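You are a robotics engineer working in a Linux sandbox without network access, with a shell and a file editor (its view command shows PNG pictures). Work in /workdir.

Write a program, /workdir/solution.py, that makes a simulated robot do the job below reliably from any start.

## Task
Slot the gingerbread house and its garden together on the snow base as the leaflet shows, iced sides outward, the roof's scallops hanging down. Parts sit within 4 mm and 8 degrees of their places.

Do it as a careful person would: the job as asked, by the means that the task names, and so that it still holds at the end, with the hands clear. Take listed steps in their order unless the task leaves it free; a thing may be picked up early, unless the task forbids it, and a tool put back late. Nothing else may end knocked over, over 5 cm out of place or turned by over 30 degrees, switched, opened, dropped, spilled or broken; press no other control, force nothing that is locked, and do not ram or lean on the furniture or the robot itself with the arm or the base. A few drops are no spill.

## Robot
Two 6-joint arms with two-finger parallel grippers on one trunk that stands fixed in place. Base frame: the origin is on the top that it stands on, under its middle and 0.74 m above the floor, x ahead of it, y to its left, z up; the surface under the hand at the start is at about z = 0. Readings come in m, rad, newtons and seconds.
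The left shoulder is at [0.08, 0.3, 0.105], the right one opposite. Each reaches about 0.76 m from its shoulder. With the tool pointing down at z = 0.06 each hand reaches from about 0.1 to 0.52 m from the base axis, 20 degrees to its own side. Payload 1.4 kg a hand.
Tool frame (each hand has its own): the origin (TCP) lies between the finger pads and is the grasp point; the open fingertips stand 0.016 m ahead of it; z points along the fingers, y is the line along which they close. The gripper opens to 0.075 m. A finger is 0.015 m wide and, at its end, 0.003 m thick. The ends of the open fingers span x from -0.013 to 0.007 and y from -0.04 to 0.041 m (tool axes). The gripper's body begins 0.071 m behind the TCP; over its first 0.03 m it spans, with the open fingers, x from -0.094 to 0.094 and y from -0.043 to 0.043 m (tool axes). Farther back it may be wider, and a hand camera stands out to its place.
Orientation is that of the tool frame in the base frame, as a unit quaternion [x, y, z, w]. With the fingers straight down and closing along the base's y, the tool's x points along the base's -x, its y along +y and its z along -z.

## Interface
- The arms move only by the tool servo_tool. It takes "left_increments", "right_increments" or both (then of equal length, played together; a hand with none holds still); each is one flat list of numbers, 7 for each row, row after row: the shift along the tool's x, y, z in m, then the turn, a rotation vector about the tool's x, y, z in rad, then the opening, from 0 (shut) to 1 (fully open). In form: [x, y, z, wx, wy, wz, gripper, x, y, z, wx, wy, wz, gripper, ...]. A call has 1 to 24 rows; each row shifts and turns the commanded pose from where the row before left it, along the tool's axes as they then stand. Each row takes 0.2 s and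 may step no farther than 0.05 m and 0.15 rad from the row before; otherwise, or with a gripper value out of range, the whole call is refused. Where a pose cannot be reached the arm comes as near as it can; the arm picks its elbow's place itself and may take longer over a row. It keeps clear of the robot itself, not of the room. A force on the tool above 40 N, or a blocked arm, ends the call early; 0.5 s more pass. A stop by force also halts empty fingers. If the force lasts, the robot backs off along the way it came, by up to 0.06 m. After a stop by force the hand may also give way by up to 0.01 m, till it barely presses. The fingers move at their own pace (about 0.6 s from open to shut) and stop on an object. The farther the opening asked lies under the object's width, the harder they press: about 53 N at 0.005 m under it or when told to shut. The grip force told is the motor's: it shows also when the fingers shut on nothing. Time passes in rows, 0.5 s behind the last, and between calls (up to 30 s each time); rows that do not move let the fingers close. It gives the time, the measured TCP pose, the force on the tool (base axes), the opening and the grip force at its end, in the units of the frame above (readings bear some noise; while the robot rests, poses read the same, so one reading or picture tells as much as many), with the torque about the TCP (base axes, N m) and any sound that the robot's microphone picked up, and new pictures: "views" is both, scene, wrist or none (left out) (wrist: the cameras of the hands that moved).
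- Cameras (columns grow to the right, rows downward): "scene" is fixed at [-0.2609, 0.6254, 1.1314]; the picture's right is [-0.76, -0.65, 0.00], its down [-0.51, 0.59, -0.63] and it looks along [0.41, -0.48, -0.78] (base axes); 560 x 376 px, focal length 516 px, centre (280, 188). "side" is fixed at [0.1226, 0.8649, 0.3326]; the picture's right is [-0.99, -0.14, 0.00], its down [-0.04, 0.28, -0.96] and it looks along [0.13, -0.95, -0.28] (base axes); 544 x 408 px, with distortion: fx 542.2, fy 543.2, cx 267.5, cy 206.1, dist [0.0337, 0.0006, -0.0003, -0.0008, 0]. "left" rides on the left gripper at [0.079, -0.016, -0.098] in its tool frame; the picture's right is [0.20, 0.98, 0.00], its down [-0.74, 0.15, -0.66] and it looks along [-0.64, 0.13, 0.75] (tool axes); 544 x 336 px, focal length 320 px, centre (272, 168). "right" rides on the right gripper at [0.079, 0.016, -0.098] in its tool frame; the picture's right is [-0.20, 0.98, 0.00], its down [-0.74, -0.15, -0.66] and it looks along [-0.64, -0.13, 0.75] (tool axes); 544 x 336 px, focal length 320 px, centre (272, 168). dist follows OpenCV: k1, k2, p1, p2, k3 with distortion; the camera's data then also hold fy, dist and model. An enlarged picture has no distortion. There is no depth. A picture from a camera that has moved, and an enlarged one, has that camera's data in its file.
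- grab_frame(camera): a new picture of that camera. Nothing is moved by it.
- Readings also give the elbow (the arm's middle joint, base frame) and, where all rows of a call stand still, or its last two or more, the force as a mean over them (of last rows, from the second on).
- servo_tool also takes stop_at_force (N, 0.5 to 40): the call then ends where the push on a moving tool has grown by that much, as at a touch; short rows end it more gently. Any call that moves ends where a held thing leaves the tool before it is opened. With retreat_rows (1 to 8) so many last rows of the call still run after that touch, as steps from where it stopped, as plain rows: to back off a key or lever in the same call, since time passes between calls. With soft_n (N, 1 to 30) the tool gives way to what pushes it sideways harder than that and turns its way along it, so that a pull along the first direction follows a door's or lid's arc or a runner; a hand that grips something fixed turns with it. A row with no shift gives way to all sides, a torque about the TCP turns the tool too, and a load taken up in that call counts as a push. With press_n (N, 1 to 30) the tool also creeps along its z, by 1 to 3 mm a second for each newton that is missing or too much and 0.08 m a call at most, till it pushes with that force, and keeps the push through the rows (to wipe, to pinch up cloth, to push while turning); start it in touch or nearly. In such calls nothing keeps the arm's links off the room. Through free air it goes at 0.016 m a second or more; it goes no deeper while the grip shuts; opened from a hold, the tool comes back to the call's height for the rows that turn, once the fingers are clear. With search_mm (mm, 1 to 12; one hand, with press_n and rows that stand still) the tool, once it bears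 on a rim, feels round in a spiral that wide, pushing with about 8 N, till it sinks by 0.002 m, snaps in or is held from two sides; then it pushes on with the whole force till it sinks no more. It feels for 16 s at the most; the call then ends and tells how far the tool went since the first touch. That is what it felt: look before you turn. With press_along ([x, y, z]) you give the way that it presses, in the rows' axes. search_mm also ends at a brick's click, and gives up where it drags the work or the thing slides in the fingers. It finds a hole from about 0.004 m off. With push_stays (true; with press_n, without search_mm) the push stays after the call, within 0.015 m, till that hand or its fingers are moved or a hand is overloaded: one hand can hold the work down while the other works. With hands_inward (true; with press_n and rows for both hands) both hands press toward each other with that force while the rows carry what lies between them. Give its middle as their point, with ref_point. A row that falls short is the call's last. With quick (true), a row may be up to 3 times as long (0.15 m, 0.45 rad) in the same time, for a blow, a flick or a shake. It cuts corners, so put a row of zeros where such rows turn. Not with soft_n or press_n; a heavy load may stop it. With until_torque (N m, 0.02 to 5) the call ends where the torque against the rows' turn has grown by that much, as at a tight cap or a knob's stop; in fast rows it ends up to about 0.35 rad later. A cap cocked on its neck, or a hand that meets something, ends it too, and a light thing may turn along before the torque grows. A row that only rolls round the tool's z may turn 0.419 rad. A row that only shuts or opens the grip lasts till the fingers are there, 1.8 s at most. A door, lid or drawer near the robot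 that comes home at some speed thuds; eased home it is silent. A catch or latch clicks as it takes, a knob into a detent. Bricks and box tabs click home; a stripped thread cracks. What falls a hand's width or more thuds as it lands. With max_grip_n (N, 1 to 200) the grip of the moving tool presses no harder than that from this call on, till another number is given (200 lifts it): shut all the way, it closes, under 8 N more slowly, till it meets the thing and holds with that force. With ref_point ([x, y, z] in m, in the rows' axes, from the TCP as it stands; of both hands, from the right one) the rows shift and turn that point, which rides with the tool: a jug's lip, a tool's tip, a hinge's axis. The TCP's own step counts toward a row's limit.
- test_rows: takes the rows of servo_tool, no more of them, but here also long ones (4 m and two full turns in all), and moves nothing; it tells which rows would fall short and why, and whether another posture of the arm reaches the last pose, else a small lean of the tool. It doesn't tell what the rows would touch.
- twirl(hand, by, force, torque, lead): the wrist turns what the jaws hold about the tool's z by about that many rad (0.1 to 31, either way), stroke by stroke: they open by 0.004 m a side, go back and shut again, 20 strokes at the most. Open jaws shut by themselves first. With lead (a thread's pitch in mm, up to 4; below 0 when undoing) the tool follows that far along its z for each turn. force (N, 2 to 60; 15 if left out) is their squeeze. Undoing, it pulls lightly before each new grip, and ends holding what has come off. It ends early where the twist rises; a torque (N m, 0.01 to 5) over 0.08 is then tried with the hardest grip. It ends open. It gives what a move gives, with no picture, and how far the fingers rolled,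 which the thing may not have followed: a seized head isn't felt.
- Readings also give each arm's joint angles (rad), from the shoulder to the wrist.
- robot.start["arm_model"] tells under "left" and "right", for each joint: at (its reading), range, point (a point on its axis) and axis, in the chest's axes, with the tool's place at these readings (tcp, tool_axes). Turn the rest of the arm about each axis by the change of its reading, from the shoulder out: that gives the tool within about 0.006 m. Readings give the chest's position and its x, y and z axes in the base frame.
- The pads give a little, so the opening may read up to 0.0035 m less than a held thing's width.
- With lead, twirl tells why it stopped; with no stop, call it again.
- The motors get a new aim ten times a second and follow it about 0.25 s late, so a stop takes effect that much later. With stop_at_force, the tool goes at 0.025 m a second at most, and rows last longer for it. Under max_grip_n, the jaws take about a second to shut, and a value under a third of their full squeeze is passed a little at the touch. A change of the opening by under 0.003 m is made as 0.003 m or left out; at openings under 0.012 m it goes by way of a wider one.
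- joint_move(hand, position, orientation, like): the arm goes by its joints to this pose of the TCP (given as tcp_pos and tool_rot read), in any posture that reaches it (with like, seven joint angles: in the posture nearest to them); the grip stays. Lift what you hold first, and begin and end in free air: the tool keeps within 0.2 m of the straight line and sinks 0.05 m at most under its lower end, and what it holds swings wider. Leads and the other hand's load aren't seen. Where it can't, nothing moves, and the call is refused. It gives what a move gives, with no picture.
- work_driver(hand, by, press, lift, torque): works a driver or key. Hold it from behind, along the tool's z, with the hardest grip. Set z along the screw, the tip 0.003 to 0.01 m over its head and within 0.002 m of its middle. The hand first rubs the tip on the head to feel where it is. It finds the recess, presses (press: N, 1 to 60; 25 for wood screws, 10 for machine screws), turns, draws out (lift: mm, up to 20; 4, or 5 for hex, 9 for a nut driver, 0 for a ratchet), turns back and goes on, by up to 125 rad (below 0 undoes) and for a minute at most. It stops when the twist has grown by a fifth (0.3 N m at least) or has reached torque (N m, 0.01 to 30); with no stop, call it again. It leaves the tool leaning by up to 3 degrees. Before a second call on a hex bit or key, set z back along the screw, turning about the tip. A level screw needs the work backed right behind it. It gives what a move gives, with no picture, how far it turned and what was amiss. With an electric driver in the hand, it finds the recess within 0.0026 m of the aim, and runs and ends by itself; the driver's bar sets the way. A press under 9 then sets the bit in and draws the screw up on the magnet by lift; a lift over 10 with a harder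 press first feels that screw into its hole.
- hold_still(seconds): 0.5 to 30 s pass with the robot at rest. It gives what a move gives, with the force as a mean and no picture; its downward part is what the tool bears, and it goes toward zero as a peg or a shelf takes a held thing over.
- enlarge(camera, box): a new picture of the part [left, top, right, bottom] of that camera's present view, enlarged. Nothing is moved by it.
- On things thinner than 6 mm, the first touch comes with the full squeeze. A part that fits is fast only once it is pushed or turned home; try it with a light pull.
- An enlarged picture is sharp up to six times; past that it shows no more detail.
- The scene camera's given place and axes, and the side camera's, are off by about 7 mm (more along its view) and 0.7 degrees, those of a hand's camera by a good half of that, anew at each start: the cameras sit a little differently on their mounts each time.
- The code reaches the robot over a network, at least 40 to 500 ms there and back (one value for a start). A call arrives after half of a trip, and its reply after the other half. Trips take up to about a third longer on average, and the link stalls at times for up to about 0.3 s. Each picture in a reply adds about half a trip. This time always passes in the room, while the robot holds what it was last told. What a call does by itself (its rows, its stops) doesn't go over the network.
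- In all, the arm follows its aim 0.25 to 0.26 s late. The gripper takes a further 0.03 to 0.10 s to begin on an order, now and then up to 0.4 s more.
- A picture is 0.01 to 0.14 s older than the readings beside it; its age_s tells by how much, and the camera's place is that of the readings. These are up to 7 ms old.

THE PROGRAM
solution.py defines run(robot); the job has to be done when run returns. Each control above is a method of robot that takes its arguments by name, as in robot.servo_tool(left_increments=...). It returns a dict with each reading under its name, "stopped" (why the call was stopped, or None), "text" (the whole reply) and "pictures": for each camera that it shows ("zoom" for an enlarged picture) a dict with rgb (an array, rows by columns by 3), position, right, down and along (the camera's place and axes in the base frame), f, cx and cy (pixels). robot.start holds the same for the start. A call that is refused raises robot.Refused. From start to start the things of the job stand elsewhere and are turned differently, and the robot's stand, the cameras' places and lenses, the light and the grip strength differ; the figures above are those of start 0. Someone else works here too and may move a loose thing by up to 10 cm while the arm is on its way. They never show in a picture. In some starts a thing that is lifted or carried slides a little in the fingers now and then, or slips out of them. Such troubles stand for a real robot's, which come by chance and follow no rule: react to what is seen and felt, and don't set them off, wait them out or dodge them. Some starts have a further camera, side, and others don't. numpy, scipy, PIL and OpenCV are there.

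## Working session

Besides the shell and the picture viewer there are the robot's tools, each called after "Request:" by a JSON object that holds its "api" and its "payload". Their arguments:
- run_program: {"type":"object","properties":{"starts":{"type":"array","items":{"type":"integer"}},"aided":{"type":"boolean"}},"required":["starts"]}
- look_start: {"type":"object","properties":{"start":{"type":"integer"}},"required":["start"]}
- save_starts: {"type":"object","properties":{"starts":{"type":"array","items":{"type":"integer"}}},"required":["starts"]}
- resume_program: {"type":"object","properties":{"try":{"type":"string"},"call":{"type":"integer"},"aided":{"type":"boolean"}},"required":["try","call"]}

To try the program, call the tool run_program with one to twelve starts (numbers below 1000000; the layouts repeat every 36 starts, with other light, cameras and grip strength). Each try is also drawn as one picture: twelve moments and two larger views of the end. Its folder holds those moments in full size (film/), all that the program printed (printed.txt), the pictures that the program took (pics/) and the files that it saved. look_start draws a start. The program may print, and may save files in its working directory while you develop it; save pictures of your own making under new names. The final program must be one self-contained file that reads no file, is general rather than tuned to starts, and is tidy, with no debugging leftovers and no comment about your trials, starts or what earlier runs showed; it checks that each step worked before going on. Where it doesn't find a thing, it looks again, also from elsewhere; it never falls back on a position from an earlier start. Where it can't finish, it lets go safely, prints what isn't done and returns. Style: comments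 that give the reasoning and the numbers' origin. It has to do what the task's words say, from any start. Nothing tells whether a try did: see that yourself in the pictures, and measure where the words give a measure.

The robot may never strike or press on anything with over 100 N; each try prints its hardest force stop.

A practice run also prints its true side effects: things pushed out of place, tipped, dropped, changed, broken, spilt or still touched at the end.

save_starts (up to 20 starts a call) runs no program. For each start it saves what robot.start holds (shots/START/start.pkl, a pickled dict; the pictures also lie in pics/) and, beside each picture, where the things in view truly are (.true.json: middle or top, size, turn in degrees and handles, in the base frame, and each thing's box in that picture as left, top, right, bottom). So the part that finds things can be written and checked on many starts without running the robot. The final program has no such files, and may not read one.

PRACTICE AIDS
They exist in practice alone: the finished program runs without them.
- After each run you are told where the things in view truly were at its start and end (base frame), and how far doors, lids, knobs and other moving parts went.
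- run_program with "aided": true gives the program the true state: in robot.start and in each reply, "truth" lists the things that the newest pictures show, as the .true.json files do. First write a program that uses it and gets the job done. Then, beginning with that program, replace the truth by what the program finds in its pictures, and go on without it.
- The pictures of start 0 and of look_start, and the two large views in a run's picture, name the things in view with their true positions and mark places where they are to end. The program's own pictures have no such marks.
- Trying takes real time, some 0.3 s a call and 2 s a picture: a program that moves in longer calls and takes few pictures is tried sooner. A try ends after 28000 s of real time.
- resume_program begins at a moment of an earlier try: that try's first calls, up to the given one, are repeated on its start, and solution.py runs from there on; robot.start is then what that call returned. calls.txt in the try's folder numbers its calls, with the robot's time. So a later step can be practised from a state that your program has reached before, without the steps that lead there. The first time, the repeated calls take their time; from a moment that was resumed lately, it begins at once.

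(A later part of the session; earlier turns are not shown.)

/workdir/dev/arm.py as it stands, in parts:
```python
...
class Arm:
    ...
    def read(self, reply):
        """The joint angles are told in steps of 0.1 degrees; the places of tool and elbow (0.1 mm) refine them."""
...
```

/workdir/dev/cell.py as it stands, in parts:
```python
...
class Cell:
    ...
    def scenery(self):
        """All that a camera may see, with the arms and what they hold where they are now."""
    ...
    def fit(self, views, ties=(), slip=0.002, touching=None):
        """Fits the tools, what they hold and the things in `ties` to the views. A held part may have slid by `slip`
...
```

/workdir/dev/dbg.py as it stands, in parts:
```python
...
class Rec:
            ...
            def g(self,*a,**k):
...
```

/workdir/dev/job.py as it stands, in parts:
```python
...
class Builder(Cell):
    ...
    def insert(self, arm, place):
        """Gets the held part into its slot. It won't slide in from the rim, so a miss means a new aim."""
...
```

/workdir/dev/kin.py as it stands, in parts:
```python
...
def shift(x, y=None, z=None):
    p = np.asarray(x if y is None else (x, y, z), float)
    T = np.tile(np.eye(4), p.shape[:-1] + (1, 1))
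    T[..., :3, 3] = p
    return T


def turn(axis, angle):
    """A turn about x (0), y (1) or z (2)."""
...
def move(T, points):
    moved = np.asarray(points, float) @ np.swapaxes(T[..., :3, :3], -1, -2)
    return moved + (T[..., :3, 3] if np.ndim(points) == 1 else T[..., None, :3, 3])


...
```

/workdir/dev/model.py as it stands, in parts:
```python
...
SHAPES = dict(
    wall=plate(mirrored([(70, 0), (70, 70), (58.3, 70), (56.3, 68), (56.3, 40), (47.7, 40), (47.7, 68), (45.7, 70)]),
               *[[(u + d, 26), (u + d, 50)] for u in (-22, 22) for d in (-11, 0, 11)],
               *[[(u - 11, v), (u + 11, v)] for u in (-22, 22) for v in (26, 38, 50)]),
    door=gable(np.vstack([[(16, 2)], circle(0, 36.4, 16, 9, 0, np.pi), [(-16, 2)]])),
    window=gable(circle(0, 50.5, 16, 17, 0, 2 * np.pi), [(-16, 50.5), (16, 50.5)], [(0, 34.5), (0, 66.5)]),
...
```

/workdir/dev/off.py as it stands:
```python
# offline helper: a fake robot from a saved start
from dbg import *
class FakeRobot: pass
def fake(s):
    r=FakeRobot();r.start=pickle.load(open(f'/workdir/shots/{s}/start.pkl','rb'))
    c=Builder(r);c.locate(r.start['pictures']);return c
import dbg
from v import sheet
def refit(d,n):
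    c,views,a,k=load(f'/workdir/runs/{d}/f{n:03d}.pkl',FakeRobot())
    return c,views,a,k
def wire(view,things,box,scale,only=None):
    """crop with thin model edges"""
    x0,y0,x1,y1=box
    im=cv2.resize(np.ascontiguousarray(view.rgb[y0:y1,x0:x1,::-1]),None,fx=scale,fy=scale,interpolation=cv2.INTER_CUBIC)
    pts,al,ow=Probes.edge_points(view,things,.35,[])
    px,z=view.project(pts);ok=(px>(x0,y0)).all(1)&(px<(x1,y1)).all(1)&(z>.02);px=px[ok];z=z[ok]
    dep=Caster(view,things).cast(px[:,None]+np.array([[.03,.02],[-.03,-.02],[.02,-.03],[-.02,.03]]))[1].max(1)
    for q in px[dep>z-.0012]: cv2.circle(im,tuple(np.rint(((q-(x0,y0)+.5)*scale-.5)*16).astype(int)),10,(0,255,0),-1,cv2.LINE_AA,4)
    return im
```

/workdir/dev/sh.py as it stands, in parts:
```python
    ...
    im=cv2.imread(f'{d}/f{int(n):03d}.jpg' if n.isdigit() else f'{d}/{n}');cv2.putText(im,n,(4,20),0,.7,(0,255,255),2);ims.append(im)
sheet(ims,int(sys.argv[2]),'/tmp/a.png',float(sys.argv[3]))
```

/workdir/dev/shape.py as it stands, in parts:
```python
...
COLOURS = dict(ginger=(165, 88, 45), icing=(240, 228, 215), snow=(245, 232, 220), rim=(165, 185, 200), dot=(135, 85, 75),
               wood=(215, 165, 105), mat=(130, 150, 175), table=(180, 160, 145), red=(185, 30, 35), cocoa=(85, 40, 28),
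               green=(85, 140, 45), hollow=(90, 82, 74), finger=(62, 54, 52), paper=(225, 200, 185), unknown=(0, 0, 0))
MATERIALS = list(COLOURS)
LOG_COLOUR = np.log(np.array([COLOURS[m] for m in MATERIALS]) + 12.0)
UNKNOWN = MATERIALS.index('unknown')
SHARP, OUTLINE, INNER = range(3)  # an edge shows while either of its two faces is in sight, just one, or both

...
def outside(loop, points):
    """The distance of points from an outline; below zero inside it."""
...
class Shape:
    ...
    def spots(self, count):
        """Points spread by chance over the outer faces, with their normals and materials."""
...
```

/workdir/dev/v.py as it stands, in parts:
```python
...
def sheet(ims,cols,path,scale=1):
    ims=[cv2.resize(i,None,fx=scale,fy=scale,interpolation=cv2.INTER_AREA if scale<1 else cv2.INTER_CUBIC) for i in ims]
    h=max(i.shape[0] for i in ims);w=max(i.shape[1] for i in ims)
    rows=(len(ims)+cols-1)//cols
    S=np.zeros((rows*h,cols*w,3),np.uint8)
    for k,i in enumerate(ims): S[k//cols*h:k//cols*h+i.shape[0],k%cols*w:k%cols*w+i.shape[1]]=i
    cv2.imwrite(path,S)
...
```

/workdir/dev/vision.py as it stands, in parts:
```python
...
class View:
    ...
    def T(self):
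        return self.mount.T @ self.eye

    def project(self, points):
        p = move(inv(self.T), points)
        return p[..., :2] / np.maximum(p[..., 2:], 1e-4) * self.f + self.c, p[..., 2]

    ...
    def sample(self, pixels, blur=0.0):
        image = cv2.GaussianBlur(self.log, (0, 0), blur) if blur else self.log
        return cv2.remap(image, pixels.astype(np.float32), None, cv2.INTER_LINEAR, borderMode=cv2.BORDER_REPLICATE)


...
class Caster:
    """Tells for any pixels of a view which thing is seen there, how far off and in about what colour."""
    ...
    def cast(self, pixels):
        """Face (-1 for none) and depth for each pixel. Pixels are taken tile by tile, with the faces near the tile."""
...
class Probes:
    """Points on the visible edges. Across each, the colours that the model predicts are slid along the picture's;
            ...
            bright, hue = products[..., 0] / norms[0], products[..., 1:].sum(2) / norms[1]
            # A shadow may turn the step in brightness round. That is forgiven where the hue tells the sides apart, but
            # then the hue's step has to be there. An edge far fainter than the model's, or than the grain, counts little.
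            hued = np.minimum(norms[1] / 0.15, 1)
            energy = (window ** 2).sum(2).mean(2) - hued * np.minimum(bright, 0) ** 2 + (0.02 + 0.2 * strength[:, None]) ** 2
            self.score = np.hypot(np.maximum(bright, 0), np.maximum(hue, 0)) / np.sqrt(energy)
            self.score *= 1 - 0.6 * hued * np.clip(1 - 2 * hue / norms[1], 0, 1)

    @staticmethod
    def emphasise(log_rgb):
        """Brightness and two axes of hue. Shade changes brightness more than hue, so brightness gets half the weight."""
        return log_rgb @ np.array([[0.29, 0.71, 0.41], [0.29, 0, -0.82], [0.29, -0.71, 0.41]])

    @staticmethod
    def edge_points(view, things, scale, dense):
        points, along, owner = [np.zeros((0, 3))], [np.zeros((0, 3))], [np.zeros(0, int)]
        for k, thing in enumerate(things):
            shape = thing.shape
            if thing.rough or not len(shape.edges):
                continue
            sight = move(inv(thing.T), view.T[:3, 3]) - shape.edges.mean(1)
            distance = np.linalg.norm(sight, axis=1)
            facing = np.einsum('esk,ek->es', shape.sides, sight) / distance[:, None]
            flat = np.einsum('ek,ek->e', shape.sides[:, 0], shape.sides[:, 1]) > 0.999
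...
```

Request:
{"api": "run_program", "payload": {"starts": [0,2,3,7,11,16]}}

```text
start 0: the program ran to its end; ended at 105 s after 56 calls; force stops 0; side effects: none; picture: runs/049_start0/film.png
truly, at the start (base frame, m): gingerbread side wall middle [0.24, 0.25, 0.047], turned -90.0 degrees; gingerbread side wall middle [0.31, 0.25, 0.047], turned -90.0 degrees; gingerbread door gable middle [0.4, -0.2, 0.071], turned -90.0 degrees; gingerbread window gable middle [0.475, -0.2, 0.071], turned -90.0 degrees; gingerbread roof panel middle [0.39, 0.25, 0.045], turned -90.0 degrees; gingerbread roof panel middle [0.465, 0.25, 0.045], turned -90.0 degrees; gingerbread ridge strip middle [0.3, 0.392, 0.026], turned -90.0 degrees; gingerbread chimney middle [0.29, -0.421, 0.01], turned -2.0 degrees; gumdrop middle [0.371, -0.233, 0.02], turned -55.0 degrees; peppermint stick middle [0.385, -0.345, 0.042], turned -90.0 degrees; gingerbread fence middle [0.24, -0.155, 0.03], turned -90.0 degrees; gumdrop middle [0.486, -0.354, 0.02], turned -74.0 degrees; peppermint stick middle [0.455, -0.345, 0.042], turned -90.0 degrees; gingerbread fence middle [0.24, -0.245, 0.03], turned -90.0 degrees; gingerbread fir tree middle [0.32, -0.155, 0.05], turned -90.0 degrees; gingerbread man middle [0.32, -0.24, 0.047], turned -90.0 degrees
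truly, at the end (base frame, m): gingerbread side wall middle [0.24, 0.25, 0.047], turned -90.0 degrees; gingerbread side wall middle [0.31, 0.25, 0.047], turned -90.0 degrees; gingerbread door gable middle [0.4, -0.2, 0.071], turned -90.0 degrees; gingerbread window gable middle [0.475, -0.2, 0.071], turned -90.0 degrees; gingerbread roof panel middle [0.39, 0.25, 0.045], turned -90.0 degrees; gingerbread roof panel middle [0.465, 0.25, 0.045], turned -90.0 degrees; gingerbread ridge strip middle [0.3, 0.392, 0.026], turned -90.0 degrees; gingerbread chimney middle [0.29, -0.421, 0.01], turned -2.0 degrees; gumdrop middle [0.371, -0.233, 0.02], turned -55.0 degrees; peppermint stick middle [0.385, -0.345, 0.042], turned -90.0 degrees; gingerbread fence middle [0.24, -0.155, 0.03], turned -90.0 degrees; gumdrop middle [0.486, -0.354, 0.02], turned -74.0 degrees; peppermint stick middle [0.455, -0.345, 0.042], turned -90.0 degrees; gingerbread fence middle [0.24, -0.245, 0.03], turned -90.0 degrees; gingerbread fir tree middle [0.32, -0.155, 0.05], turned -90.0 degrees; gingerbread man middle [0.32, -0.24, 0.047], turned -90.0 degrees

start 2: the program ran to its end; ended at 94 s after 53 calls; force stops 0; side effects: none; picture: runs/049_start2/film.png
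truly, at the start (base frame, m): gingerbread side wall middle [0.19, 0.15, 0.047], turned -90.0 degrees; gingerbread side wall middle [0.26, 0.15, 0.047], turned -90.0 degrees; gingerbread door gable middle [0.35, -0.3, 0.071], turned -90.0 degrees; gingerbread window gable middle [0.429, -0.293, 0.071], turned -90.0 degrees; gingerbread roof panel middle [0.34, 0.15, 0.045], turned -90.0 degrees; gingerbread roof panel middle [0.415, 0.15, 0.045], turned -90.0 degrees; gingerbread ridge strip middle [0.25, 0.292, 0.026], turned -90.0 degrees; gingerbread chimney middle [0.285, -0.472, 0.027], turned -79.0 degrees; gumdrop middle [0.238, -0.348, 0.02], turned -142.0 degrees; peppermint stick middle [0.335, -0.445, 0.042], turned -90.0 degrees; gingerbread fence middle [0.19, -0.255, 0.03], turned -90.0 degrees; gumdrop middle [0.302, -0.287, 0.02], turned -14.0 degrees; peppermint stick middle [0.405, -0.445, 0.042], turned -90.0 degrees; gingerbread fence middle [0.19, -0.345, 0.03], turned -90.0 degrees; gingerbread fir tree middle [0.27, -0.255, 0.05], turned -90.0 degrees; gingerbread man middle [0.27, -0.34, 0.047], turned -90.0 degrees
truly, at the end (base frame, m): gingerbread side wall middle [0.19, 0.15, 0.047], turned -90.0 degrees; gingerbread side wall middle [0.26, 0.15, 0.047], turned -90.0 degrees; gingerbread door gable middle [0.35, -0.3, 0.071], turned -90.0 degrees; gingerbread window gable middle [0.429, -0.293, 0.071], turned -90.0 degrees; gingerbread roof panel middle [0.34, 0.15, 0.045], turned -90.0 degrees; gingerbread roof panel middle [0.415, 0.15, 0.045], turned -90.0 degrees; gingerbread ridge strip middle [0.25, 0.292, 0.026], turned -90.0 degrees; gingerbread chimney middle [0.285, -0.472, 0.027], turned -79.0 degrees; gumdrop middle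 [0.238, -0.348, 0.02], turned -142.0 degrees; peppermint stick middle [0.335, -0.445, 0.042], turned -90.0 degrees; gingerbread fence middle [0.19, -0.255, 0.03], turned -90.0 degrees; gumdrop middle [0.302, -0.287, 0.02], turned -14.0 degrees; peppermint stick middle [0.405, -0.445, 0.042], turned -90.0 degrees; gingerbread fence middle [0.19, -0.345, 0.03], turned -90.0 degrees; gingerbread fir tree middle [0.27, -0.255, 0.05], turned -90.0 degrees; gingerbread man middle [0.27, -0.34, 0.047], turned -90.0 degrees

start 3: the program ran to its end; ended at 101 s after 55 calls; force stops 0; side effects: none; picture: runs/049_start3/film.png
truly, at the start (base frame, m): gingerbread side wall middle [0.24, 0.3, 0.047], turned -90.0 degrees; gingerbread side wall middle [0.31, 0.3, 0.047], turned -90.0 degrees; gingerbread door gable middle [0.4, -0.15, 0.071], turned -90.0 degrees; gingerbread window gable middle [0.475, -0.15, 0.071], turned -90.0 degrees; gingerbread roof panel middle [0.39, 0.3, 0.045], turned -90.0 degrees; gingerbread roof panel middle [0.465, 0.3, 0.045], turned -90.0 degrees; gingerbread ridge strip middle [0.3, 0.442, 0.026], turned -90.0 degrees; gingerbread chimney middle [0.368, -0.173, 0.027], turned 64.0 degrees; gumdrop middle [0.331, -0.242, 0.02], turned 91.0 degrees; peppermint stick middle [0.385, -0.295, 0.042], turned -90.0 degrees; gingerbread fence middle [0.24, -0.105, 0.03], turned -90.0 degrees; gumdrop middle [0.295, -0.331, 0.02], turned -34.0 degrees; peppermint stick middle [0.455, -0.295, 0.042], turned -90.0 degrees; gingerbread fence middle [0.24, -0.195, 0.03], turned -90.0 degrees; gingerbread fir tree middle [0.32, -0.105, 0.05], turned -90.0 degrees; gingerbread man middle [0.32, -0.19, 0.047], turned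 -90.0 degrees
truly, at the end (base frame, m): gingerbread side wall middle [0.24, 0.3, 0.047], turned -90.0 degrees; gingerbread side wall middle [0.31, 0.3, 0.047], turned -90.0 degrees; gingerbread door gable middle [0.4, -0.15, 0.071], turned -90.0 degrees; gingerbread window gable middle [0.475, -0.15, 0.071], turned -90.0 degrees; gingerbread roof panel middle [0.39, 0.3, 0.045], turned -90.0 degrees; gingerbread roof panel middle [0.465, 0.3, 0.045], turned -90.0 degrees; gingerbread ridge strip middle [0.3, 0.442, 0.026], turned -90.0 degrees; gingerbread chimney middle [0.368, -0.173, 0.027], turned 64.0 degrees; gumdrop middle [0.331, -0.242, 0.02], turned 91.0 degrees; peppermint stick middle [0.385, -0.295, 0.042], turned -90.0 degrees; gingerbread fence middle [0.24, -0.105, 0.03], turned -90.0 degrees; gumdrop middle [0.295, -0.331, 0.02], turned -34.0 degrees; peppermint stick middle [0.455, -0.295, 0.042], turned -90.0 degrees; gingerbread fence middle [0.24, -0.195, 0.03], turned -90.0 degrees; gingerbread fir tree middle [0.32, -0.105, 0.05], turned -90.0 degrees; gingerbread man middle [0.32, -0.19, 0.047], turned -90.0 degrees

start 7: the program ran to its end; ended at 108 s after 58 calls; force stops 0; side effects: none; picture: runs/049_start7/film.png
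truly, at the start (base frame, m): gingerbread side wall middle [0.24, 0.25, 0.047], turned -90.0 degrees; gingerbread side wall middle [0.31, 0.25, 0.047], turned -90.0 degrees; gingerbread door gable middle [0.4, -0.2, 0.071], turned -90.0 degrees; gingerbread window gable middle [0.475, -0.2, 0.071], turned -90.0 degrees; gingerbread roof panel middle [0.39, 0.25, 0.045], turned -90.0 degrees; gingerbread roof panel middle [0.465, 0.25, 0.045], turned -90.0 degrees; gingerbread ridge strip middle [0.3, 0.392, 0.026], turned -90.0 degrees; gingerbread chimney middle [0.178, -0.19, 0.01], turned 81.0 degrees; gumdrop middle [0.359, -0.208, 0.02], turned 23.0 degrees; peppermint stick middle [0.385, -0.345, 0.042], turned -90.0 degrees; gingerbread fence middle [0.24, -0.155, 0.03], turned -90.0 degrees; gumdrop middle [0.276, -0.183, 0.02], turned -109.0 degrees; peppermint stick middle [0.455, -0.345, 0.042], turned -90.0 degrees; gingerbread fence middle [0.24, -0.245, 0.03], turned -90.0 degrees; gingerbread fir tree middle [0.32, -0.155, 0.05], turned -90.0 degrees; gingerbread man middle [0.32, -0.24, 0.047], turned -90.0 degrees
truly, at the end (base frame, m): gingerbread side wall middle [0.24, 0.25, 0.047], turned -90.0 degrees; gingerbread side wall middle [0.31, 0.25, 0.047], turned -90.0 degrees; gingerbread door gable middle [0.4, -0.2, 0.071], turned -90.0 degrees; gingerbread window gable middle [0.475, -0.2, 0.071], turned -90.0 degrees; gingerbread roof panel middle [0.39, 0.25, 0.045], turned -90.0 degrees; gingerbread roof panel middle [0.465, 0.25, 0.045], turned -90.0 degrees; gingerbread ridge strip middle [0.3, 0.392, 0.026], turned -90.0 degrees; gingerbread chimney middle [0.178, -0.19, 0.01], turned 81.0 degrees; gumdrop middle [0.359, -0.208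, 0.02], turned 23.0 degrees; peppermint stick middle [0.385, -0.345, 0.042], turned -90.0 degrees; gingerbread fence middle [0.24, -0.155, 0.03], turned -90.0 degrees; gumdrop middle [0.276, -0.183, 0.02], turned -109.0 degrees; peppermint stick middle [0.455, -0.345, 0.042], turned -90.0 degrees; gingerbread fence middle [0.24, -0.245, 0.03], turned -90.0 degrees; gingerbread fir tree middle [0.32, -0.155, 0.05], turned -90.0 degrees; gingerbread man middle [0.32, -0.24, 0.047], turned -90.0 degrees

start 11: the program ran to its end; ended at 97 s after 55 calls; force stops 0; side effects: none; picture: runs/049_start11/film.png
truly, at the start (base frame, m): gingerbread side wall middle [0.24, 0.25, 0.047], turned -90.0 degrees; gingerbread side wall middle [0.31, 0.25, 0.047], turned -90.0 degrees; gingerbread door gable middle [0.4, -0.2, 0.071], turned -90.0 degrees; gingerbread window gable middle [0.475, -0.2, 0.071], turned -90.0 degrees; gingerbread roof panel middle [0.39, 0.25, 0.045], turned -90.0 degrees; gingerbread roof panel middle [0.465, 0.25, 0.045], turned -90.0 degrees; gingerbread ridge strip middle [0.3, 0.392, 0.026], turned -90.0 degrees; gingerbread chimney middle [0.405, -0.424, 0.01], turned 173.0 degrees; gumdrop middle [0.486, -0.404, 0.011], turned -45.0 degrees; peppermint stick middle [0.385, -0.345, 0.042], turned -90.0 degrees; gingerbread fence middle [0.24, -0.155, 0.03], turned -90.0 degrees; gumdrop middle [0.271, -0.27, 0.02], turned 141.0 degrees; peppermint stick middle [0.455, -0.345, 0.042], turned -90.0 degrees; gingerbread fence middle [0.24, -0.245, 0.03], turned -90.0 degrees; gingerbread fir tree middle [0.32, -0.155, 0.05], turned -90.0 degrees; gingerbread man middle [0.32, -0.24, 0.047], turned -90.0 degrees
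truly, at the end (base frame, m): gingerbread side wall middle [0.24, 0.25, 0.047], turned -90.0 degrees; gingerbread side wall middle [0.31, 0.25, 0.047], turned -90.0 degrees; gingerbread door gable middle [0.4, -0.2, 0.071], turned -90.0 degrees; gingerbread window gable middle [0.475, -0.2, 0.071], turned -90.0 degrees; gingerbread roof panel middle [0.39, 0.25, 0.045], turned -90.0 degrees; gingerbread roof panel middle [0.465, 0.25, 0.045], turned -90.0 degrees; gingerbread ridge strip middle [0.3, 0.392, 0.026], turned -90.0 degrees; gingerbread chimney middle [0.405, -0.424, 0.01], turned 173.0 degrees; gumdrop middle [0.486, -0.404, 0.011], turned -45.0 degrees; peppermint stick middle [0.385, -0.345, 0.042], turned -90.0 degrees; gingerbread fence middle [0.24, -0.155, 0.03], turned -90.0 degrees; gumdrop middle [0.271, -0.27, 0.02], turned 141.0 degrees; peppermint stick middle [0.455, -0.345, 0.042], turned -90.0 degrees; gingerbread fence middle [0.24, -0.245, 0.03], turned -90.0 degrees; gingerbread fir tree middle [0.32, -0.155, 0.05], turned -90.0 degrees; gingerbread man middle [0.32, -0.24, 0.047], turned -90.0 degrees

start 16: the program ran to its end; ended at 105 s after 59 calls; force stops 0; side effects: none; picture: runs/049_start16/film.png
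truly, at the start (base frame, m): gingerbread side wall middle [0.24, 0.3, 0.047], turned -90.0 degrees; gingerbread side wall middle [0.31, 0.3, 0.047], turned -90.0 degrees; gingerbread door gable middle [0.4, -0.15, 0.071], turned -90.0 degrees; gingerbread window gable middle [0.475, -0.15, 0.071], turned -90.0 degrees; gingerbread roof panel middle [0.39, 0.3, 0.045], turned -90.0 degrees; gingerbread roof panel middle [0.465, 0.3, 0.045], turned -90.0 degrees; gingerbread ridge strip middle [0.3, 0.442, 0.026], turned -90.0 degrees; gingerbread chimney middle [0.183, -0.124, 0.01], turned 86.0 degrees; gumdrop middle [0.49, -0.354, 0.011], turned 12.0 degrees; peppermint stick middle [0.385, -0.295, 0.042], turned -90.0 degrees; gingerbread fence middle [0.24, -0.105, 0.03], turned -90.0 degrees; gumdrop middle [0.363, -0.247, 0.02], turned -12.0 degrees; peppermint stick middle [0.455, -0.295, 0.042], turned -90.0 degrees; gingerbread fence middle [0.24, -0.195, 0.03], turned -90.0 degrees; gingerbread fir tree middle [0.32, -0.105, 0.05], turned -90.0 degrees; gingerbread man middle [0.32, -0.19, 0.047], turned -90.0 degrees
truly, at the end (base frame, m): gingerbread side wall middle [0.24, 0.3, 0.047], turned -90.0 degrees; gingerbread side wall middle [0.31, 0.3, 0.047], turned -90.0 degrees; gingerbread door gable middle [0.4, -0.15, 0.071], turned -90.0 degrees; gingerbread window gable middle [0.475, -0.15, 0.071], turned -90.0 degrees; gingerbread roof panel middle [0.39, 0.3, 0.045], turned -90.0 degrees; gingerbread roof panel middle [0.465, 0.3, 0.045], turned -90.0 degrees; gingerbread ridge strip middle [0.3, 0.442, 0.026], turned -90.0 degrees; gingerbread chimney middle [0.183, -0.124, 0.01], turned 86.0 degrees; gumdrop middle [0.49, -0.354,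 0.011], turned 12.0 degrees; peppermint stick middle [0.385, -0.295, 0.042], turned -90.0 degrees; gingerbread fence middle [0.24, -0.105, 0.03], turned -90.0 degrees; gumdrop middle [0.363, -0.247, 0.02], turned -12.0 degrees; peppermint stick middle [0.455, -0.295, 0.042], turned -90.0 degrees; gingerbread fence middle [0.24, -0.195, 0.03], turned -90.0 degrees; gingerbread fir tree middle [0.32, -0.105, 0.05], turned -90.0 degrees; gingerbread man middle [0.32, -0.19, 0.047], turned -90.0 degrees
```

```bash
cd /workdir; for d in runs/049*; do echo $d; tail -1 $d/log.txt | cut -c1-100; grep -c "fit" $d/log.txt; stat -c %y $d/f001.jpg; done
```

```text
runs/049_start0
[56 72] fit 17 0.1s | right f320 477 0.78 d[-0.3 -0.4 -0.2 -0.4 -1.9  1.2]
17
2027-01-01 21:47:42.280545769 +0000
runs/049_start11
[55 68] fit 17 0.1s | right f320 475 0.79 d[-0.4 -0.3  0.2  0.8 -0.5  1.4]
17
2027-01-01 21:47:35.222757730 +0000
runs/049_start16
[59 73] fit 17 0.1s | right f320 475 0.80 d[ 0.2  0.3  0.1 -2.9 -0.6 -2.1]
17
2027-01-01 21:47:42.833455126 +0000
runs/049_start2
[53 69] fit 17 0.1s | right f320 219 0.82 d[ 0.1  0.3 -0.2 -0.3  0.1 -0.5]
17
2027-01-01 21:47:36.133035076 +0000
runs/049_start3
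[55 72] fit 17 0.1s | right f320 473 0.77 d[ 0.2 -0.   0.2 -1.6 -0.3  0.2]
17
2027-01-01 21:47:35.693849562 +0000
runs/049_start7
[58 74] fit 17 0.1s | right f320 360 0.77 d[-0.3 -0.5  0.2  0.2 -2.1  0.6]
17
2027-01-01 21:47:35.222757730 +0000
```

```bash
cd /workdir/dev; python3 - <<'EOF'
from off import *
ims=[]
for s,ns in ((0,(8,9,13,14)),(7,(8,12,13,17)),(11,(8,14,15,16))):
    for n in ns:
        c,views,a,k=refit(f'049_start{s}',n);im=views[0].rgb[:,:,::-1].copy();cv2.putText(im,f'{s}/{n}',(4,20),0,.7,(0,255,255),2);ims.append(im)
sheet(ims,4,'/tmp/a.png',0.7)
EOF
```

```text
(no output)
```

View /tmp/a.png

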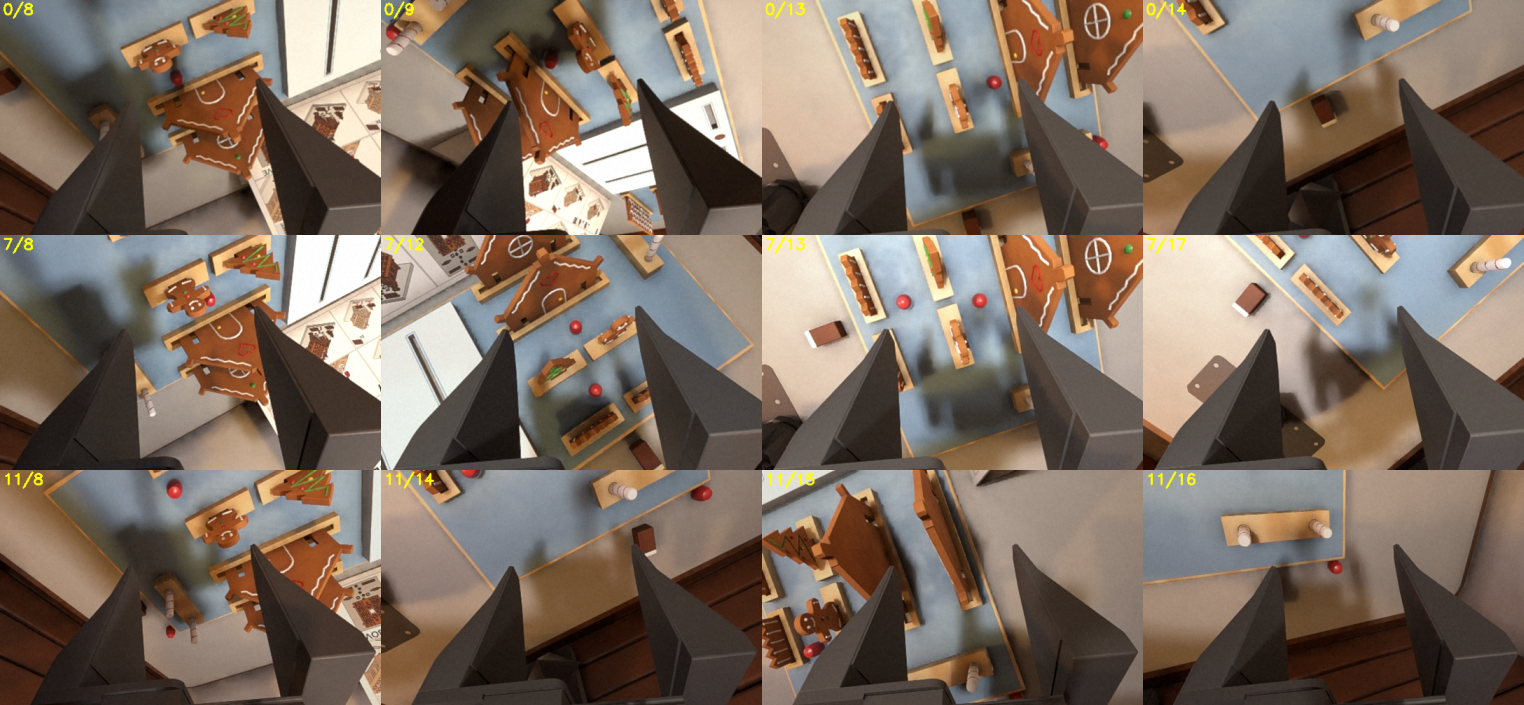

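```bash
cd /workdir/dev; cat >> vision.py <<'EOF'


class Glance:
    """A picture beside what the model expects in it, to tell by colour what else is there. It works on every other pixel."""
    SPREAD = np.array([0.45, 0.16, 0.16])  # what light and shade do to a colour's brightness and hue

    def __init__(self, view, things):
        self.view, caster = view, Caster(view, things)
        pixels = np.stack(np.meshgrid(*(np.arange(0.0, n - 1, 2) for n in view.size)), -1)
        faces, depth = caster.cast(pixels)
        hidden = cv2.dilate(caster.unknown[faces].astype(np.uint8), np.ones((5, 5))) > 0
        self.depth = np.where(hidden, 0, depth)
        seen, expected = Probes.emphasise(view.sample(pixels, 0.7)), Probes.emphasise(caster.colours[faces])
        # The kit gives the light's brightness and cast.
        known = ~hidden & ((faces >= 0) | ((faces >= 0)[~hidden].mean() < 0.1))
        self.seen = seen - np.median((seen - expected)[known], axis=0)
        self.misfit = cv2.erode(self.distance(self.seen, expected), np.ones((3, 3)))

    def distance(self, seen, colour):
        """A squared distance of colours. The purer a colour, the more its hue varies with the light."""
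        purity = np.linalg.norm(colour[..., 1:], axis=-1, keepdims=True)
        return (((seen - colour) / (self.SPREAD + purity * (0, 0.25, 0.25))) ** 2).sum(-1)

    def votes(self, spots, poses):
        """For each pose of a shape's spots: the sum of votes (1: it looks like the shape, -1: like what else would be
        there) and their weight, which is about 1 for a shape in full view."""
        points, normals, materials = spots
        world = move(poses, points)
        px, z = self.view.project(world)
        column, row = np.moveaxis(np.rint(np.clip(px, -2, self.view.size) / 2).astype(int), -1, 0)
        inside = (row >= 0) & (row < len(self.depth)) & (column >= 0) & (column < self.depth.shape[1]) & (z > 0.03)
        row, column = row * inside, column * inside
        sight = self.view.T[:3, 3] - world
        facing = (normals @ np.swapaxes(poses[..., :3, :3], -1, -2) * sight).sum(-1) / np.linalg.norm(sight, axis=-1)
        weight = 4 * np.maximum(facing, 0) * (inside & (z < self.depth[row, column] + 0.004))
        own = self.distance(self.seen[row, column], Probes.emphasise(LOG_COLOUR[materials] + np.log(0.8)))
        return (weight * np.tanh((np.minimum(self.misfit[row, column], 9) - own) / 3)).mean(-1), weight.mean(-1)
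EOF
cat > /tmp/t2.py <<'EOF'
import sys; sys.path.insert(0,'/workdir/dev')
from off import *
import glob,json,copy
TR={0:[(290,-421),(371,-233),(486,-354)],2:[(335,-372),(288,-248),(352,-187)],3:[(368,-223),(331,-292),(295,-381)],7:[(178,-190),(359,-208),(276,-183)],11:[(405,-424),(486,-404),(271,-270)],16:[(183,-174),(490,-404),(363,-297)]}
def ground(c,xy):
    z=np.zeros(len(xy))
    for t in c.kit:
        for loop,z0,z1,fr in t.shape.solids: z=np.where(outside(loop,xy)<0,np.maximum(z,z1),z)
    return z
for s in TR:
    gl=[];t=time.time()
    for n in range(8,18):
        c,views,a,k=refit(f'049_start{s}',n);c.fit(views)
        gl.append(Glance(views[0],c.scenery()))
    t1=time.time()
    xy=np.stack(np.meshgrid(np.arange(.12,.56,.005),np.arange(-.5,0,.005)),-1);sh=xy.shape[:2];xy=xy.reshape(-1,2)
    P=shift(np.c_[xy,ground(c,xy)])
    ims=[]
    for kind in ('chimney','gumdrop'):
        sp=SHAPES[kind].spots(30)
        v=np.array([g.votes(sp,P) for g in gl]);e=v[:,0].sum(0)/(v[:,1].sum(0)+1)
        ims.append(np.clip(e.reshape(sh)*127+128,0,255).astype(np.uint8));out=[]
        for _ in range(4):
            i=e.argmax();out.append('%s %.2f w%.1f'%(xy[i]*1e3,e[i],v[:,1,i].sum()));e[np.linalg.norm(xy-xy[i],axis=1)<.03]=-9
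        print(s,kind,TR[s][:1] if kind=='chimney' else TR[s][1:],out)
    print('   t %.1f %.1f'%(t1-t,time.time()-t1))
EOF
python3 /tmp/t2.py
```

```text
0 chimney [(290, -421)] ['[ 290. -425.] 0.28 w3.1', '[ 185. -500.] 0.09 w0.1', '[ 225. -500.] 0.00 w0.8', '[ 120. -500.] 0.00 w0.0']
0 gumdrop [(371, -233), (486, -354)] ['[ 290. -415.] 0.70 w5.2', '[ 370. -235.] 0.31 w6.7', '[ 360. -500.] 0.13 w2.4', '[ 415. -500.] 0.13 w2.9']
   t 1.3 0.9
2 chimney [(335, -372)] ['[ 335. -375.] 0.31 w3.5', '[ 130. -175.] 0.25 w0.4', '[ 120. -205.] 0.23 w0.3', '[ 150. -200.] 0.11 w0.5']
2 gumdrop [(288, -248), (352, -187)] ['[ 285. -250.] 0.50 w3.9', '[ 395. -500.] 0.21 w2.4', '[ 130. -210.] 0.21 w0.6', '[ 340. -370.] 0.14 w5.0']
   t 1.5 0.9
3 chimney [(368, -223)] ['[ 370. -220.] 0.30 w6.2', '[ 295. -390.] 0.22 w3.9', '[ 340. -295.] 0.15 w4.2', '[ 180. -500.] 0.10 w0.1']
3 gumdrop [(331, -292), (295, -381)] ['[ 295. -380.] 0.64 w6.2', '[ 330. -290.] 0.46 w4.3', '[ 410. -500.] 0.20 w2.9', '[ 185. -500.] 0.10 w0.4']
   t 1.3 0.9
7 chimney [(178, -190)] ['[ 180. -500.] 0.08 w0.1', '[235. -80.] 0.06 w0.4', '[ 165. -190.] 0.04 w1.2', '[ 215. -500.] 0.03 w0.7']
7 gumdrop [(359, -208), (276, -183)] ['[ 185. -500.] 0.13 w0.5', '[ 260. -500.] 0.09 w1.5', '[ 230. -500.] 0.05 w1.0', '[ 355. -500.] 0.03 w2.5']
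   t 1.3 0.9
11 chimney [(405, -424)] ['[ 405. -425.] 0.33 w1.6', '[ 190. -500.] 0.09 w0.1', '[ 490. -400.] 0.07 w4.4', '[ 345. -350.] 0.05 w4.1']
11 gumdrop [(486, -404), (271, -270)] ['[ 405. -425.] 0.55 w2.3', '[ 485. -405.] 0.29 w4.8', '[ 270. -270.] 0.25 w5.0', '[ 415. -500.] 0.16 w1.3']
   t 1.5 0.9
16 chimney [(183, -174)] ['[ 285. -410.] 0.20 w2.5', '[ 370. -300.] 0.15 w5.4', '[ 185. -495.] 0.14 w0.3', '[ 290. -440.] 0.12 w2.5']
16 gumdrop [(490, -404), (363, -297)] ['[ 360. -300.] 0.49 w5.7', '[ 485. -405.] 0.26 w6.5', '[ 275. -400.] 0.12 w3.3', '[ 410. -215.] 0.08 w0.3']
   t 1.5 0.9
```

```bash
cd /workdir/dev; cat > /tmp/t3.py <<'EOF'
import sys; sys.path.insert(0,'/workdir/dev')
from off import *
np.set_printoptions(precision=2,suppress=True,linewidth=200)
TR={0:[(290,-421,10),(371,-233,20),(486,-354,20)],2:[(335,-372,22),(288,-248,20),(352,-187,20)],3:[(368,-223,22),(331,-292,20),(295,-381,20)],7:[(178,-190,10),(359,-208,20),(276,-183,20)],11:[(405,-424,10),(486,-404,11),(271,-270,20)],16:[(183,-174,10),(490,-404,11),(363,-297,20)]}
print('model',{m:Probes.emphasise(LOG_COLOUR[MATERIALS.index(m)]+np.log(.8)) for m in ('cocoa','red','ginger','mat','table','wood')})
for s in TR:
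    R=[[],[],[],[],[]];RAW=[[],[]]
    for n in range(8,18):
        c,views,a,k=refit(f'049_start{s}',n);c.fit(views);v=views[0]
        g=Glance(v,c.scenery())
        for j,p in enumerate(TR[s]+[(400-4,-170,50),(280,-340,9)]):
            px,z=v.project(np.array(p)/1000)
            if (px>4).all() and (px<v.size-4).all():
                cc,r=np.rint(px/2).astype(int)
                if g.depth[r,cc]>z-0.005:
                    R[j].append(g.seen[r,cc])
                    if j<2: RAW[j].append(v.rgb[2*r,2*cc])
    for nm,r in (('cocoa',R[0]),('red',R[1]+R[2]),('ginger',R[3]),('mat',R[4])):
        r=np.array(r)
        if len(r): print(s,nm,len(r),'med',np.median(r,0),'min',r.min(0),'max',r.max(0))
    print('   raw',np.array(RAW[0])[:4].tolist(),np.array(RAW[1])[:4].tolist())
EOF
python3 /tmp/t3.py
```

```text
model {'cocoa': array([3.35, 0.63, 0.15]), 'red': array([3.54, 1.02, 0.68]), 'ginger': array([3.81, 0.8 , 0.  ]), 'mat': array([ 4.24, -0.2 ,  0.  ]), 'table': array([4.29, 0.14, 0.01]), 'wood': array([ 4.26,  0.47, -0.07])}
0 cocoa 4 med [3.39 0.72 0.07] min [3.25 0.49 0.04] max [3.82 0.81 0.11]
0 red 9 med [4.19 0.34 0.22] min [3.05 0.16 0.14] max [4.62 0.82 0.45]
0 ginger 4 med [ 3.89  0.76 -0.02] min [ 3.86  0.72 -0.03] max [ 3.94  0.8  -0.01]
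0 mat 6 med [ 4.23 -0.19  0.01] min [ 3.83 -0.2   0.  ] max [ 4.44 -0.15  0.01]
   raw [[93, 45, 26], [66, 28, 9], [119, 64, 44], [74, 32, 12]] [[106, 33, 29], [57, 16, 11], [120, 29, 25], [242, 152, 144]]
2 cocoa 5 med [ 4.67  0.05 -0.  ] min [ 3.16 -0.03 -0.  ] max [4.77 0.67 0.08]
2 red 7 med [4.06 0.51 0.3 ] min [3.42 0.27 0.18] max [4.48 0.85 0.49]
2 ginger 4 med [ 3.69  0.75 -0.03] min [ 3.58  0.62 -0.06] max [3.84 0.87 0.02]
2 mat 3 med [ 4.46 -0.14 -0.01] min [ 3.95 -0.19 -0.06] max [ 4.57  0.13 -0.  ]
   raw [[70, 36, 22], [51, 22, 9], [244, 207, 172], [250, 225, 200]] [[162, 67, 61], [160, 49, 45], [101, 25, 22], [176, 74, 70]]
3 cocoa 6 med [4.58 0.1  0.  ] min [ 2.62 -0.08 -0.02] max [4.8  0.57 0.19]
3 red 9 med [3.78 0.68 0.39] min [3.31 0.29 0.23] max [4.33 1.17 0.42]
3 ginger 4 med [ 3.9   0.78 -0.02] min [ 3.88  0.78 -0.03] max [ 3.96  0.8  -0.02]
3 mat 5 med [ 4.38 -0.11 -0.  ] min [ 4.   -0.19 -0.05] max [4.47 0.07 0.  ]
   raw [[173, 140, 112], [18, 4, 0], [51, 23, 12], [250, 231, 197]] [[159, 45, 34], [109, 12, 1], [228, 118, 107]]
7 cocoa 3 med [4.03 0.42 0.09] min [3.65 0.37 0.08] max [4.05 0.58 0.09]
7 red 7 med [4.06 0.43 0.29] min [3.65 0.19 0.18] max [4.43 0.8  0.42]
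7 ginger 4 med [ 3.89  0.8  -0.03] min [ 3.87  0.72 -0.04] max [3.9  0.84 0.  ]
7 mat 4 med [ 4.1  -0.16  0.01] min [ 3.54 -0.19  0.  ] max [ 4.45 -0.01  0.01]
   raw [[101, 58, 39], [171, 104, 80], [158, 101, 79]] [[176, 76, 73], [131, 33, 29], [169, 57, 57], [255, 174, 168]]
11 cocoa 2 med [3.66 0.6  0.08] min [3.6  0.58 0.08] max [3.71 0.62 0.09]
11 red 9 med [3.8  0.67 0.33] min [3.59 0.27 0.21] max [4.46 0.78 0.45]
11 ginger 4 med [ 3.92  0.78 -0.02] min [ 3.89  0.75 -0.03] max [ 3.95  0.79 -0.02]
11 mat 5 med [ 4.11 -0.18  0.01] min [ 3.79 -0.2   0.  ] max [ 4.45 -0.13  0.01]
   raw [[103, 51, 29], [98, 48, 29]] [[118, 31, 27], [127, 33, 31], [207, 132, 128], [132, 33, 29]]
16 cocoa 3 med [4.12 0.41 0.1 ] min [4.03 0.37 0.1 ] max [4.12 0.42 0.1 ]
16 red 10 med [3.67 0.72 0.42] min [3.41 0.2  0.15] max [4.63 1.05 0.46]
16 ginger 4 med [ 3.92  0.76 -0.02] min [ 3.89  0.73 -0.02] max [ 3.93  0.76 -0.01]
16 mat 4 med [ 4.19 -0.1  -0.01] min [ 4.   -0.19 -0.02] max [ 4.45 -0.05  0.  ]
   raw [[164, 96, 72], [162, 95, 70], [142, 85, 65]] [[127, 33, 31], [169, 105, 90], [238, 126, 121], [136, 34, 26]]
```

```bash
cd /workdir/dev; python3 - <<'EOF'
s=open('shape.py').read()
s=s.replace("red=(185, 30, 35), cocoa=(85, 40, 28)","red=(170, 52, 50), cocoa=(105, 57, 39)")
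open('shape.py','w').write(s)
s=open('vision.py').read()
a=s.index("    def distance(self, seen, colour):");b=s.index("    def votes(")
s=s[:a]+'''    @staticmethod
    def distance(seen, colour):
        """A squared distance of colours. Shade and gloss change a colour's brightness and purity much, its hue little."""
        hue = colour[..., 1:] @ (1, 1j) + 1e-6
        off = (seen - colour)[..., 1:] @ (1, 1j) * np.abs(hue) / hue
        return ((seen - colour)[..., 0] / 0.45) ** 2 + (off.real / (0.13 + 0.12 * np.abs(hue))) ** 2 + (off.imag / 0.06) ** 2

'''+s[b:]
s=s.replace("    SPREAD = np.array([0.45, 0.16, 0.16])  # what light and shade do to a colour's brightness and hue\n","")
open('vision.py','w').write(s)
EOF
python3 /tmp/t2.py
```

```text
0 chimney [(290, -421)] ['[ 290. -425.] 0.27 w3.1', '[ 190. -495.] 0.05 w0.1', '[ 515. -200.] 0.01 w0.5', '[ 120. -500.] 0.00 w0.0']
0 gumdrop [(371, -233), (486, -354)] ['[ 370. -235.] 0.29 w6.7', '[ 485. -355.] 0.19 w2.5', '[ 185. -500.] 0.00 w0.1', '[ 120. -500.] 0.00 w0.0']
   t 0.8 0.6
2 chimney [(335, -372)] ['[ 335. -375.] 0.35 w3.5', '[ 125. -200.] 0.16 w0.3', '[ 500. -245.] 0.12 w0.4', '[ 135. -280.] 0.05 w0.3']
2 gumdrop [(288, -248), (352, -187)] ['[ 285. -250.] 0.39 w3.9', '[ 350. -190.] 0.20 w3.0', '[ 120. -500.] 0.00 w0.0', '[ 150. -500.] 0.00 w0.0']
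   t 1.0 0.6
3 chimney [(368, -223)] ['[ 370. -220.] 0.29 w6.2', '[ 180. -490.] 0.04 w0.0', '[ 515. -200.] 0.04 w0.5', '[ 525. -230.] 0.03 w0.6']
3 gumdrop [(331, -292), (295, -381)] ['[ 295. -380.] 0.66 w6.2', '[ 330. -290.] 0.31 w4.3', '[ 120. -500.] 0.00 w0.0', '[ 150. -500.] 0.00 w0.0']
   t 0.9 0.6
7 chimney [(178, -190)] ['[ 165. -185.] 0.15 w1.2', '[235. -85.] 0.11 w0.3', '[ 180. -500.] 0.06 w0.1', '[ 500. -200.] 0.01 w0.3']
7 gumdrop [(359, -208), (276, -183)] ['[ 360. -210.] 0.06 w3.8', '[ 275. -185.] 0.01 w2.9', '[ 120. -500.] 0.00 w0.0', '[ 150. -500.] 0.00 w0.0']
   t 1.2 0.8
11 chimney [(405, -424)] ['[ 405. -425.] 0.33 w1.6', '[ 190. -500.] 0.05 w0.1', '[330. -60.] 0.04 w2.1', '[ 410. -220.] 0.03 w0.1']
11 gumdrop [(486, -404), (271, -270)] ['[ 485. -405.] 0.42 w4.8', '[ 270. -270.] 0.31 w5.0', '[ 120. -500.] 0.00 w0.0', '[ 150. -500.] 0.00 w0.0']
   t 1.1 0.7
16 chimney [(183, -174)] ['[ 165. -175.] 0.11 w1.4', '[ 280. -405.] 0.08 w2.4', '[ 200. -445.] 0.06 w0.4', '[ 185. -490.] 0.06 w0.1']
16 gumdrop [(490, -404), (363, -297)] ['[ 360. -300.] 0.47 w5.7', '[ 490. -405.] 0.30 w6.3', '[ 120. -500.] 0.00 w0.0', '[ 150. -500.] 0.00 w0.0']
   t 1.3 0.7
```

```bash
cd /workdir/dev; python3 - <<'EOF'
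s=open('vision.py').read()
s=s.replace("        self.misfit = cv2.erode(self.distance(self.seen, expected), np.ones((3, 3)))\n",
"        # The model may be a pixel or two off.\n        self.misfit = np.min([self.distance(self.seen, np.roll(expected, (i, j), (0, 1))) for i in (-1, 1) for j in (-1, 1)], 0)\n")
s=s.replace("        own = self.distance(self.seen[row, column], Probes.emphasise(LOG_COLOUR[materials] + np.log(0.8)))\n",
"        own = np.min([self.distance(self.seen[row, column], Probes.emphasise(np.log(0.8 * np.exp(LOG_COLOUR[materials]) + gloss)))\n                      for gloss in (0, 40)], 0)\n")
open('vision.py','w').write(s)
s=open('/tmp/t2.py').read()
s=s.replace("i=e.argmax();","""i=e.argmax();r=np.random.default_rng(0);n=3000
            att=np.array([np.eye(4),shift(0,0,.01)@turn(1,np.pi/2)@shift(0,0,-SHAPES[kind].middle[2])]);A=r.integers(0,2,n);X=xy[i]+r.uniform(-.014,.014,(n,2));Y=r.uniform(-np.pi,np.pi,n)
            Q=shift(np.c_[X,ground(c,X)])@turn(2,Y)@att[A];vv=np.array([g.votes(SHAPES[kind].spots(80),Q) for g in gl]);ee=vv[:,0].sum(0)/(vv[:,1].sum(0)+1);j=ee.argmax()
            out.append('%s a%d %.0f: %.2f (%.2f) w%.1f'%((X[j]*1e3).round(),A[j],np.degrees(Y[j]),ee[j],ee[A!=A[j]].max(),vv[:,1,j].sum()));e[np.linalg.norm(xy-xy[i],axis=1)<.03]=-9;continue;""").replace("range(4)","range(3)")
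open('/tmp/t2.py','w').write(s)
EOF
python3 /tmp/t2.py
```

```text
0 chimney [(290, -421)] ['[ 290. -423.] a1 -85: 0.70 (0.34) w5.0', '[ 201. -495.] a1 164: 0.34 (0.15) w0.9', '[321. -74.] a1 -20: 0.18 (0.13) w3.8']
0 gumdrop [(371, -233), (486, -354)] ['[ 371. -232.] a0 32: 0.58 (0.44) w6.4', '[ 485. -354.] a0 36: 0.54 (0.43) w2.1', '[ 176. -507.] a1 -152: 0.00 (0.00) w0.0']
   t 0.8 2.4
2 chimney [(335, -372)] ['[ 335. -370.] a0 92: 0.58 (0.26) w3.8', '[ 341. -258.] a1 -42: 0.17 (0.16) w4.1', '[ 138. -188.] a0 -152: 0.36 (0.36) w1.0']
2 gumdrop [(288, -248), (352, -187)] ['[ 287. -249.] a0 -19: 0.65 (0.55) w3.9', '[ 353. -188.] a0 140: 0.52 (0.44) w2.7', '[ 107. -496.] a1 10: 0.00 (0.00) w0.0']
   t 1.0 2.4
3 chimney [(368, -223)] ['[ 367. -224.] a0 145: 0.51 (0.18) w4.8', '[ 268. -408.] a1 -130: 0.41 (0.18) w5.0', '[ 340. -308.] a0 149: 0.16 (0.05) w3.9']
3 gumdrop [(331, -292), (295, -381)] ['[ 295. -381.] a0 -28: 0.78 (0.63) w6.2', '[ 330. -291.] a0 63: 0.58 (0.41) w3.6', '[ 107. -496.] a1 10: 0.00 (0.00) w0.0']
   t 0.8 2.5
7 chimney [(178, -190)] ['[ 177. -189.] a1 177: 0.67 (0.33) w3.1', '[242. -88.] a1 -55: 0.29 (0.24) w1.1', '[ 187. -497.] a1 -162: 0.30 (0.15) w0.8']
7 gumdrop [(359, -208), (276, -183)] ['[ 358. -208.] a0 93: 0.50 (0.38) w4.2', '[ 276. -183.] a0 140: 0.45 (0.25) w3.0', '[ 171. -190.] a0 -23: 0.13 (0.05) w2.4']
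   t 0.9 2.4
11 chimney [(405, -424)] ['[ 404. -426.] a1 -124: 0.57 (0.37) w2.1', '[331. -56.] a1 72: 0.40 (0.34) w2.5', '[ 338. -348.] a0 120: 0.14 (0.10) w4.1']
11 gumdrop [(486, -404), (271, -270)] ['[ 485. -404.] a0 36: 0.65 (0.52) w4.3', '[ 271. -270.] a0 -161: 0.64 (0.45) w4.8', '[ 107. -496.] a1 10: 0.00 (0.00) w0.0']
   t 0.9 2.4
16 chimney [(183, -174)] ['[319. -75.] a1 -37: 0.36 (0.31) w2.6', '[ 181. -176.] a1 175: 0.68 (0.34) w3.7', '[ 290. -441.] a1 -71: 0.39 (0.17) w3.2']
16 gumdrop [(490, -404), (363, -297)] ['[ 362. -299.] a0 -19: 0.73 (0.61) w5.4', '[ 490. -404.] a0 36: 0.56 (0.53) w5.6', '[ 177. -173.] a0 -121: 0.28 (0.24) w3.1']
   t 1.0 2.4
```

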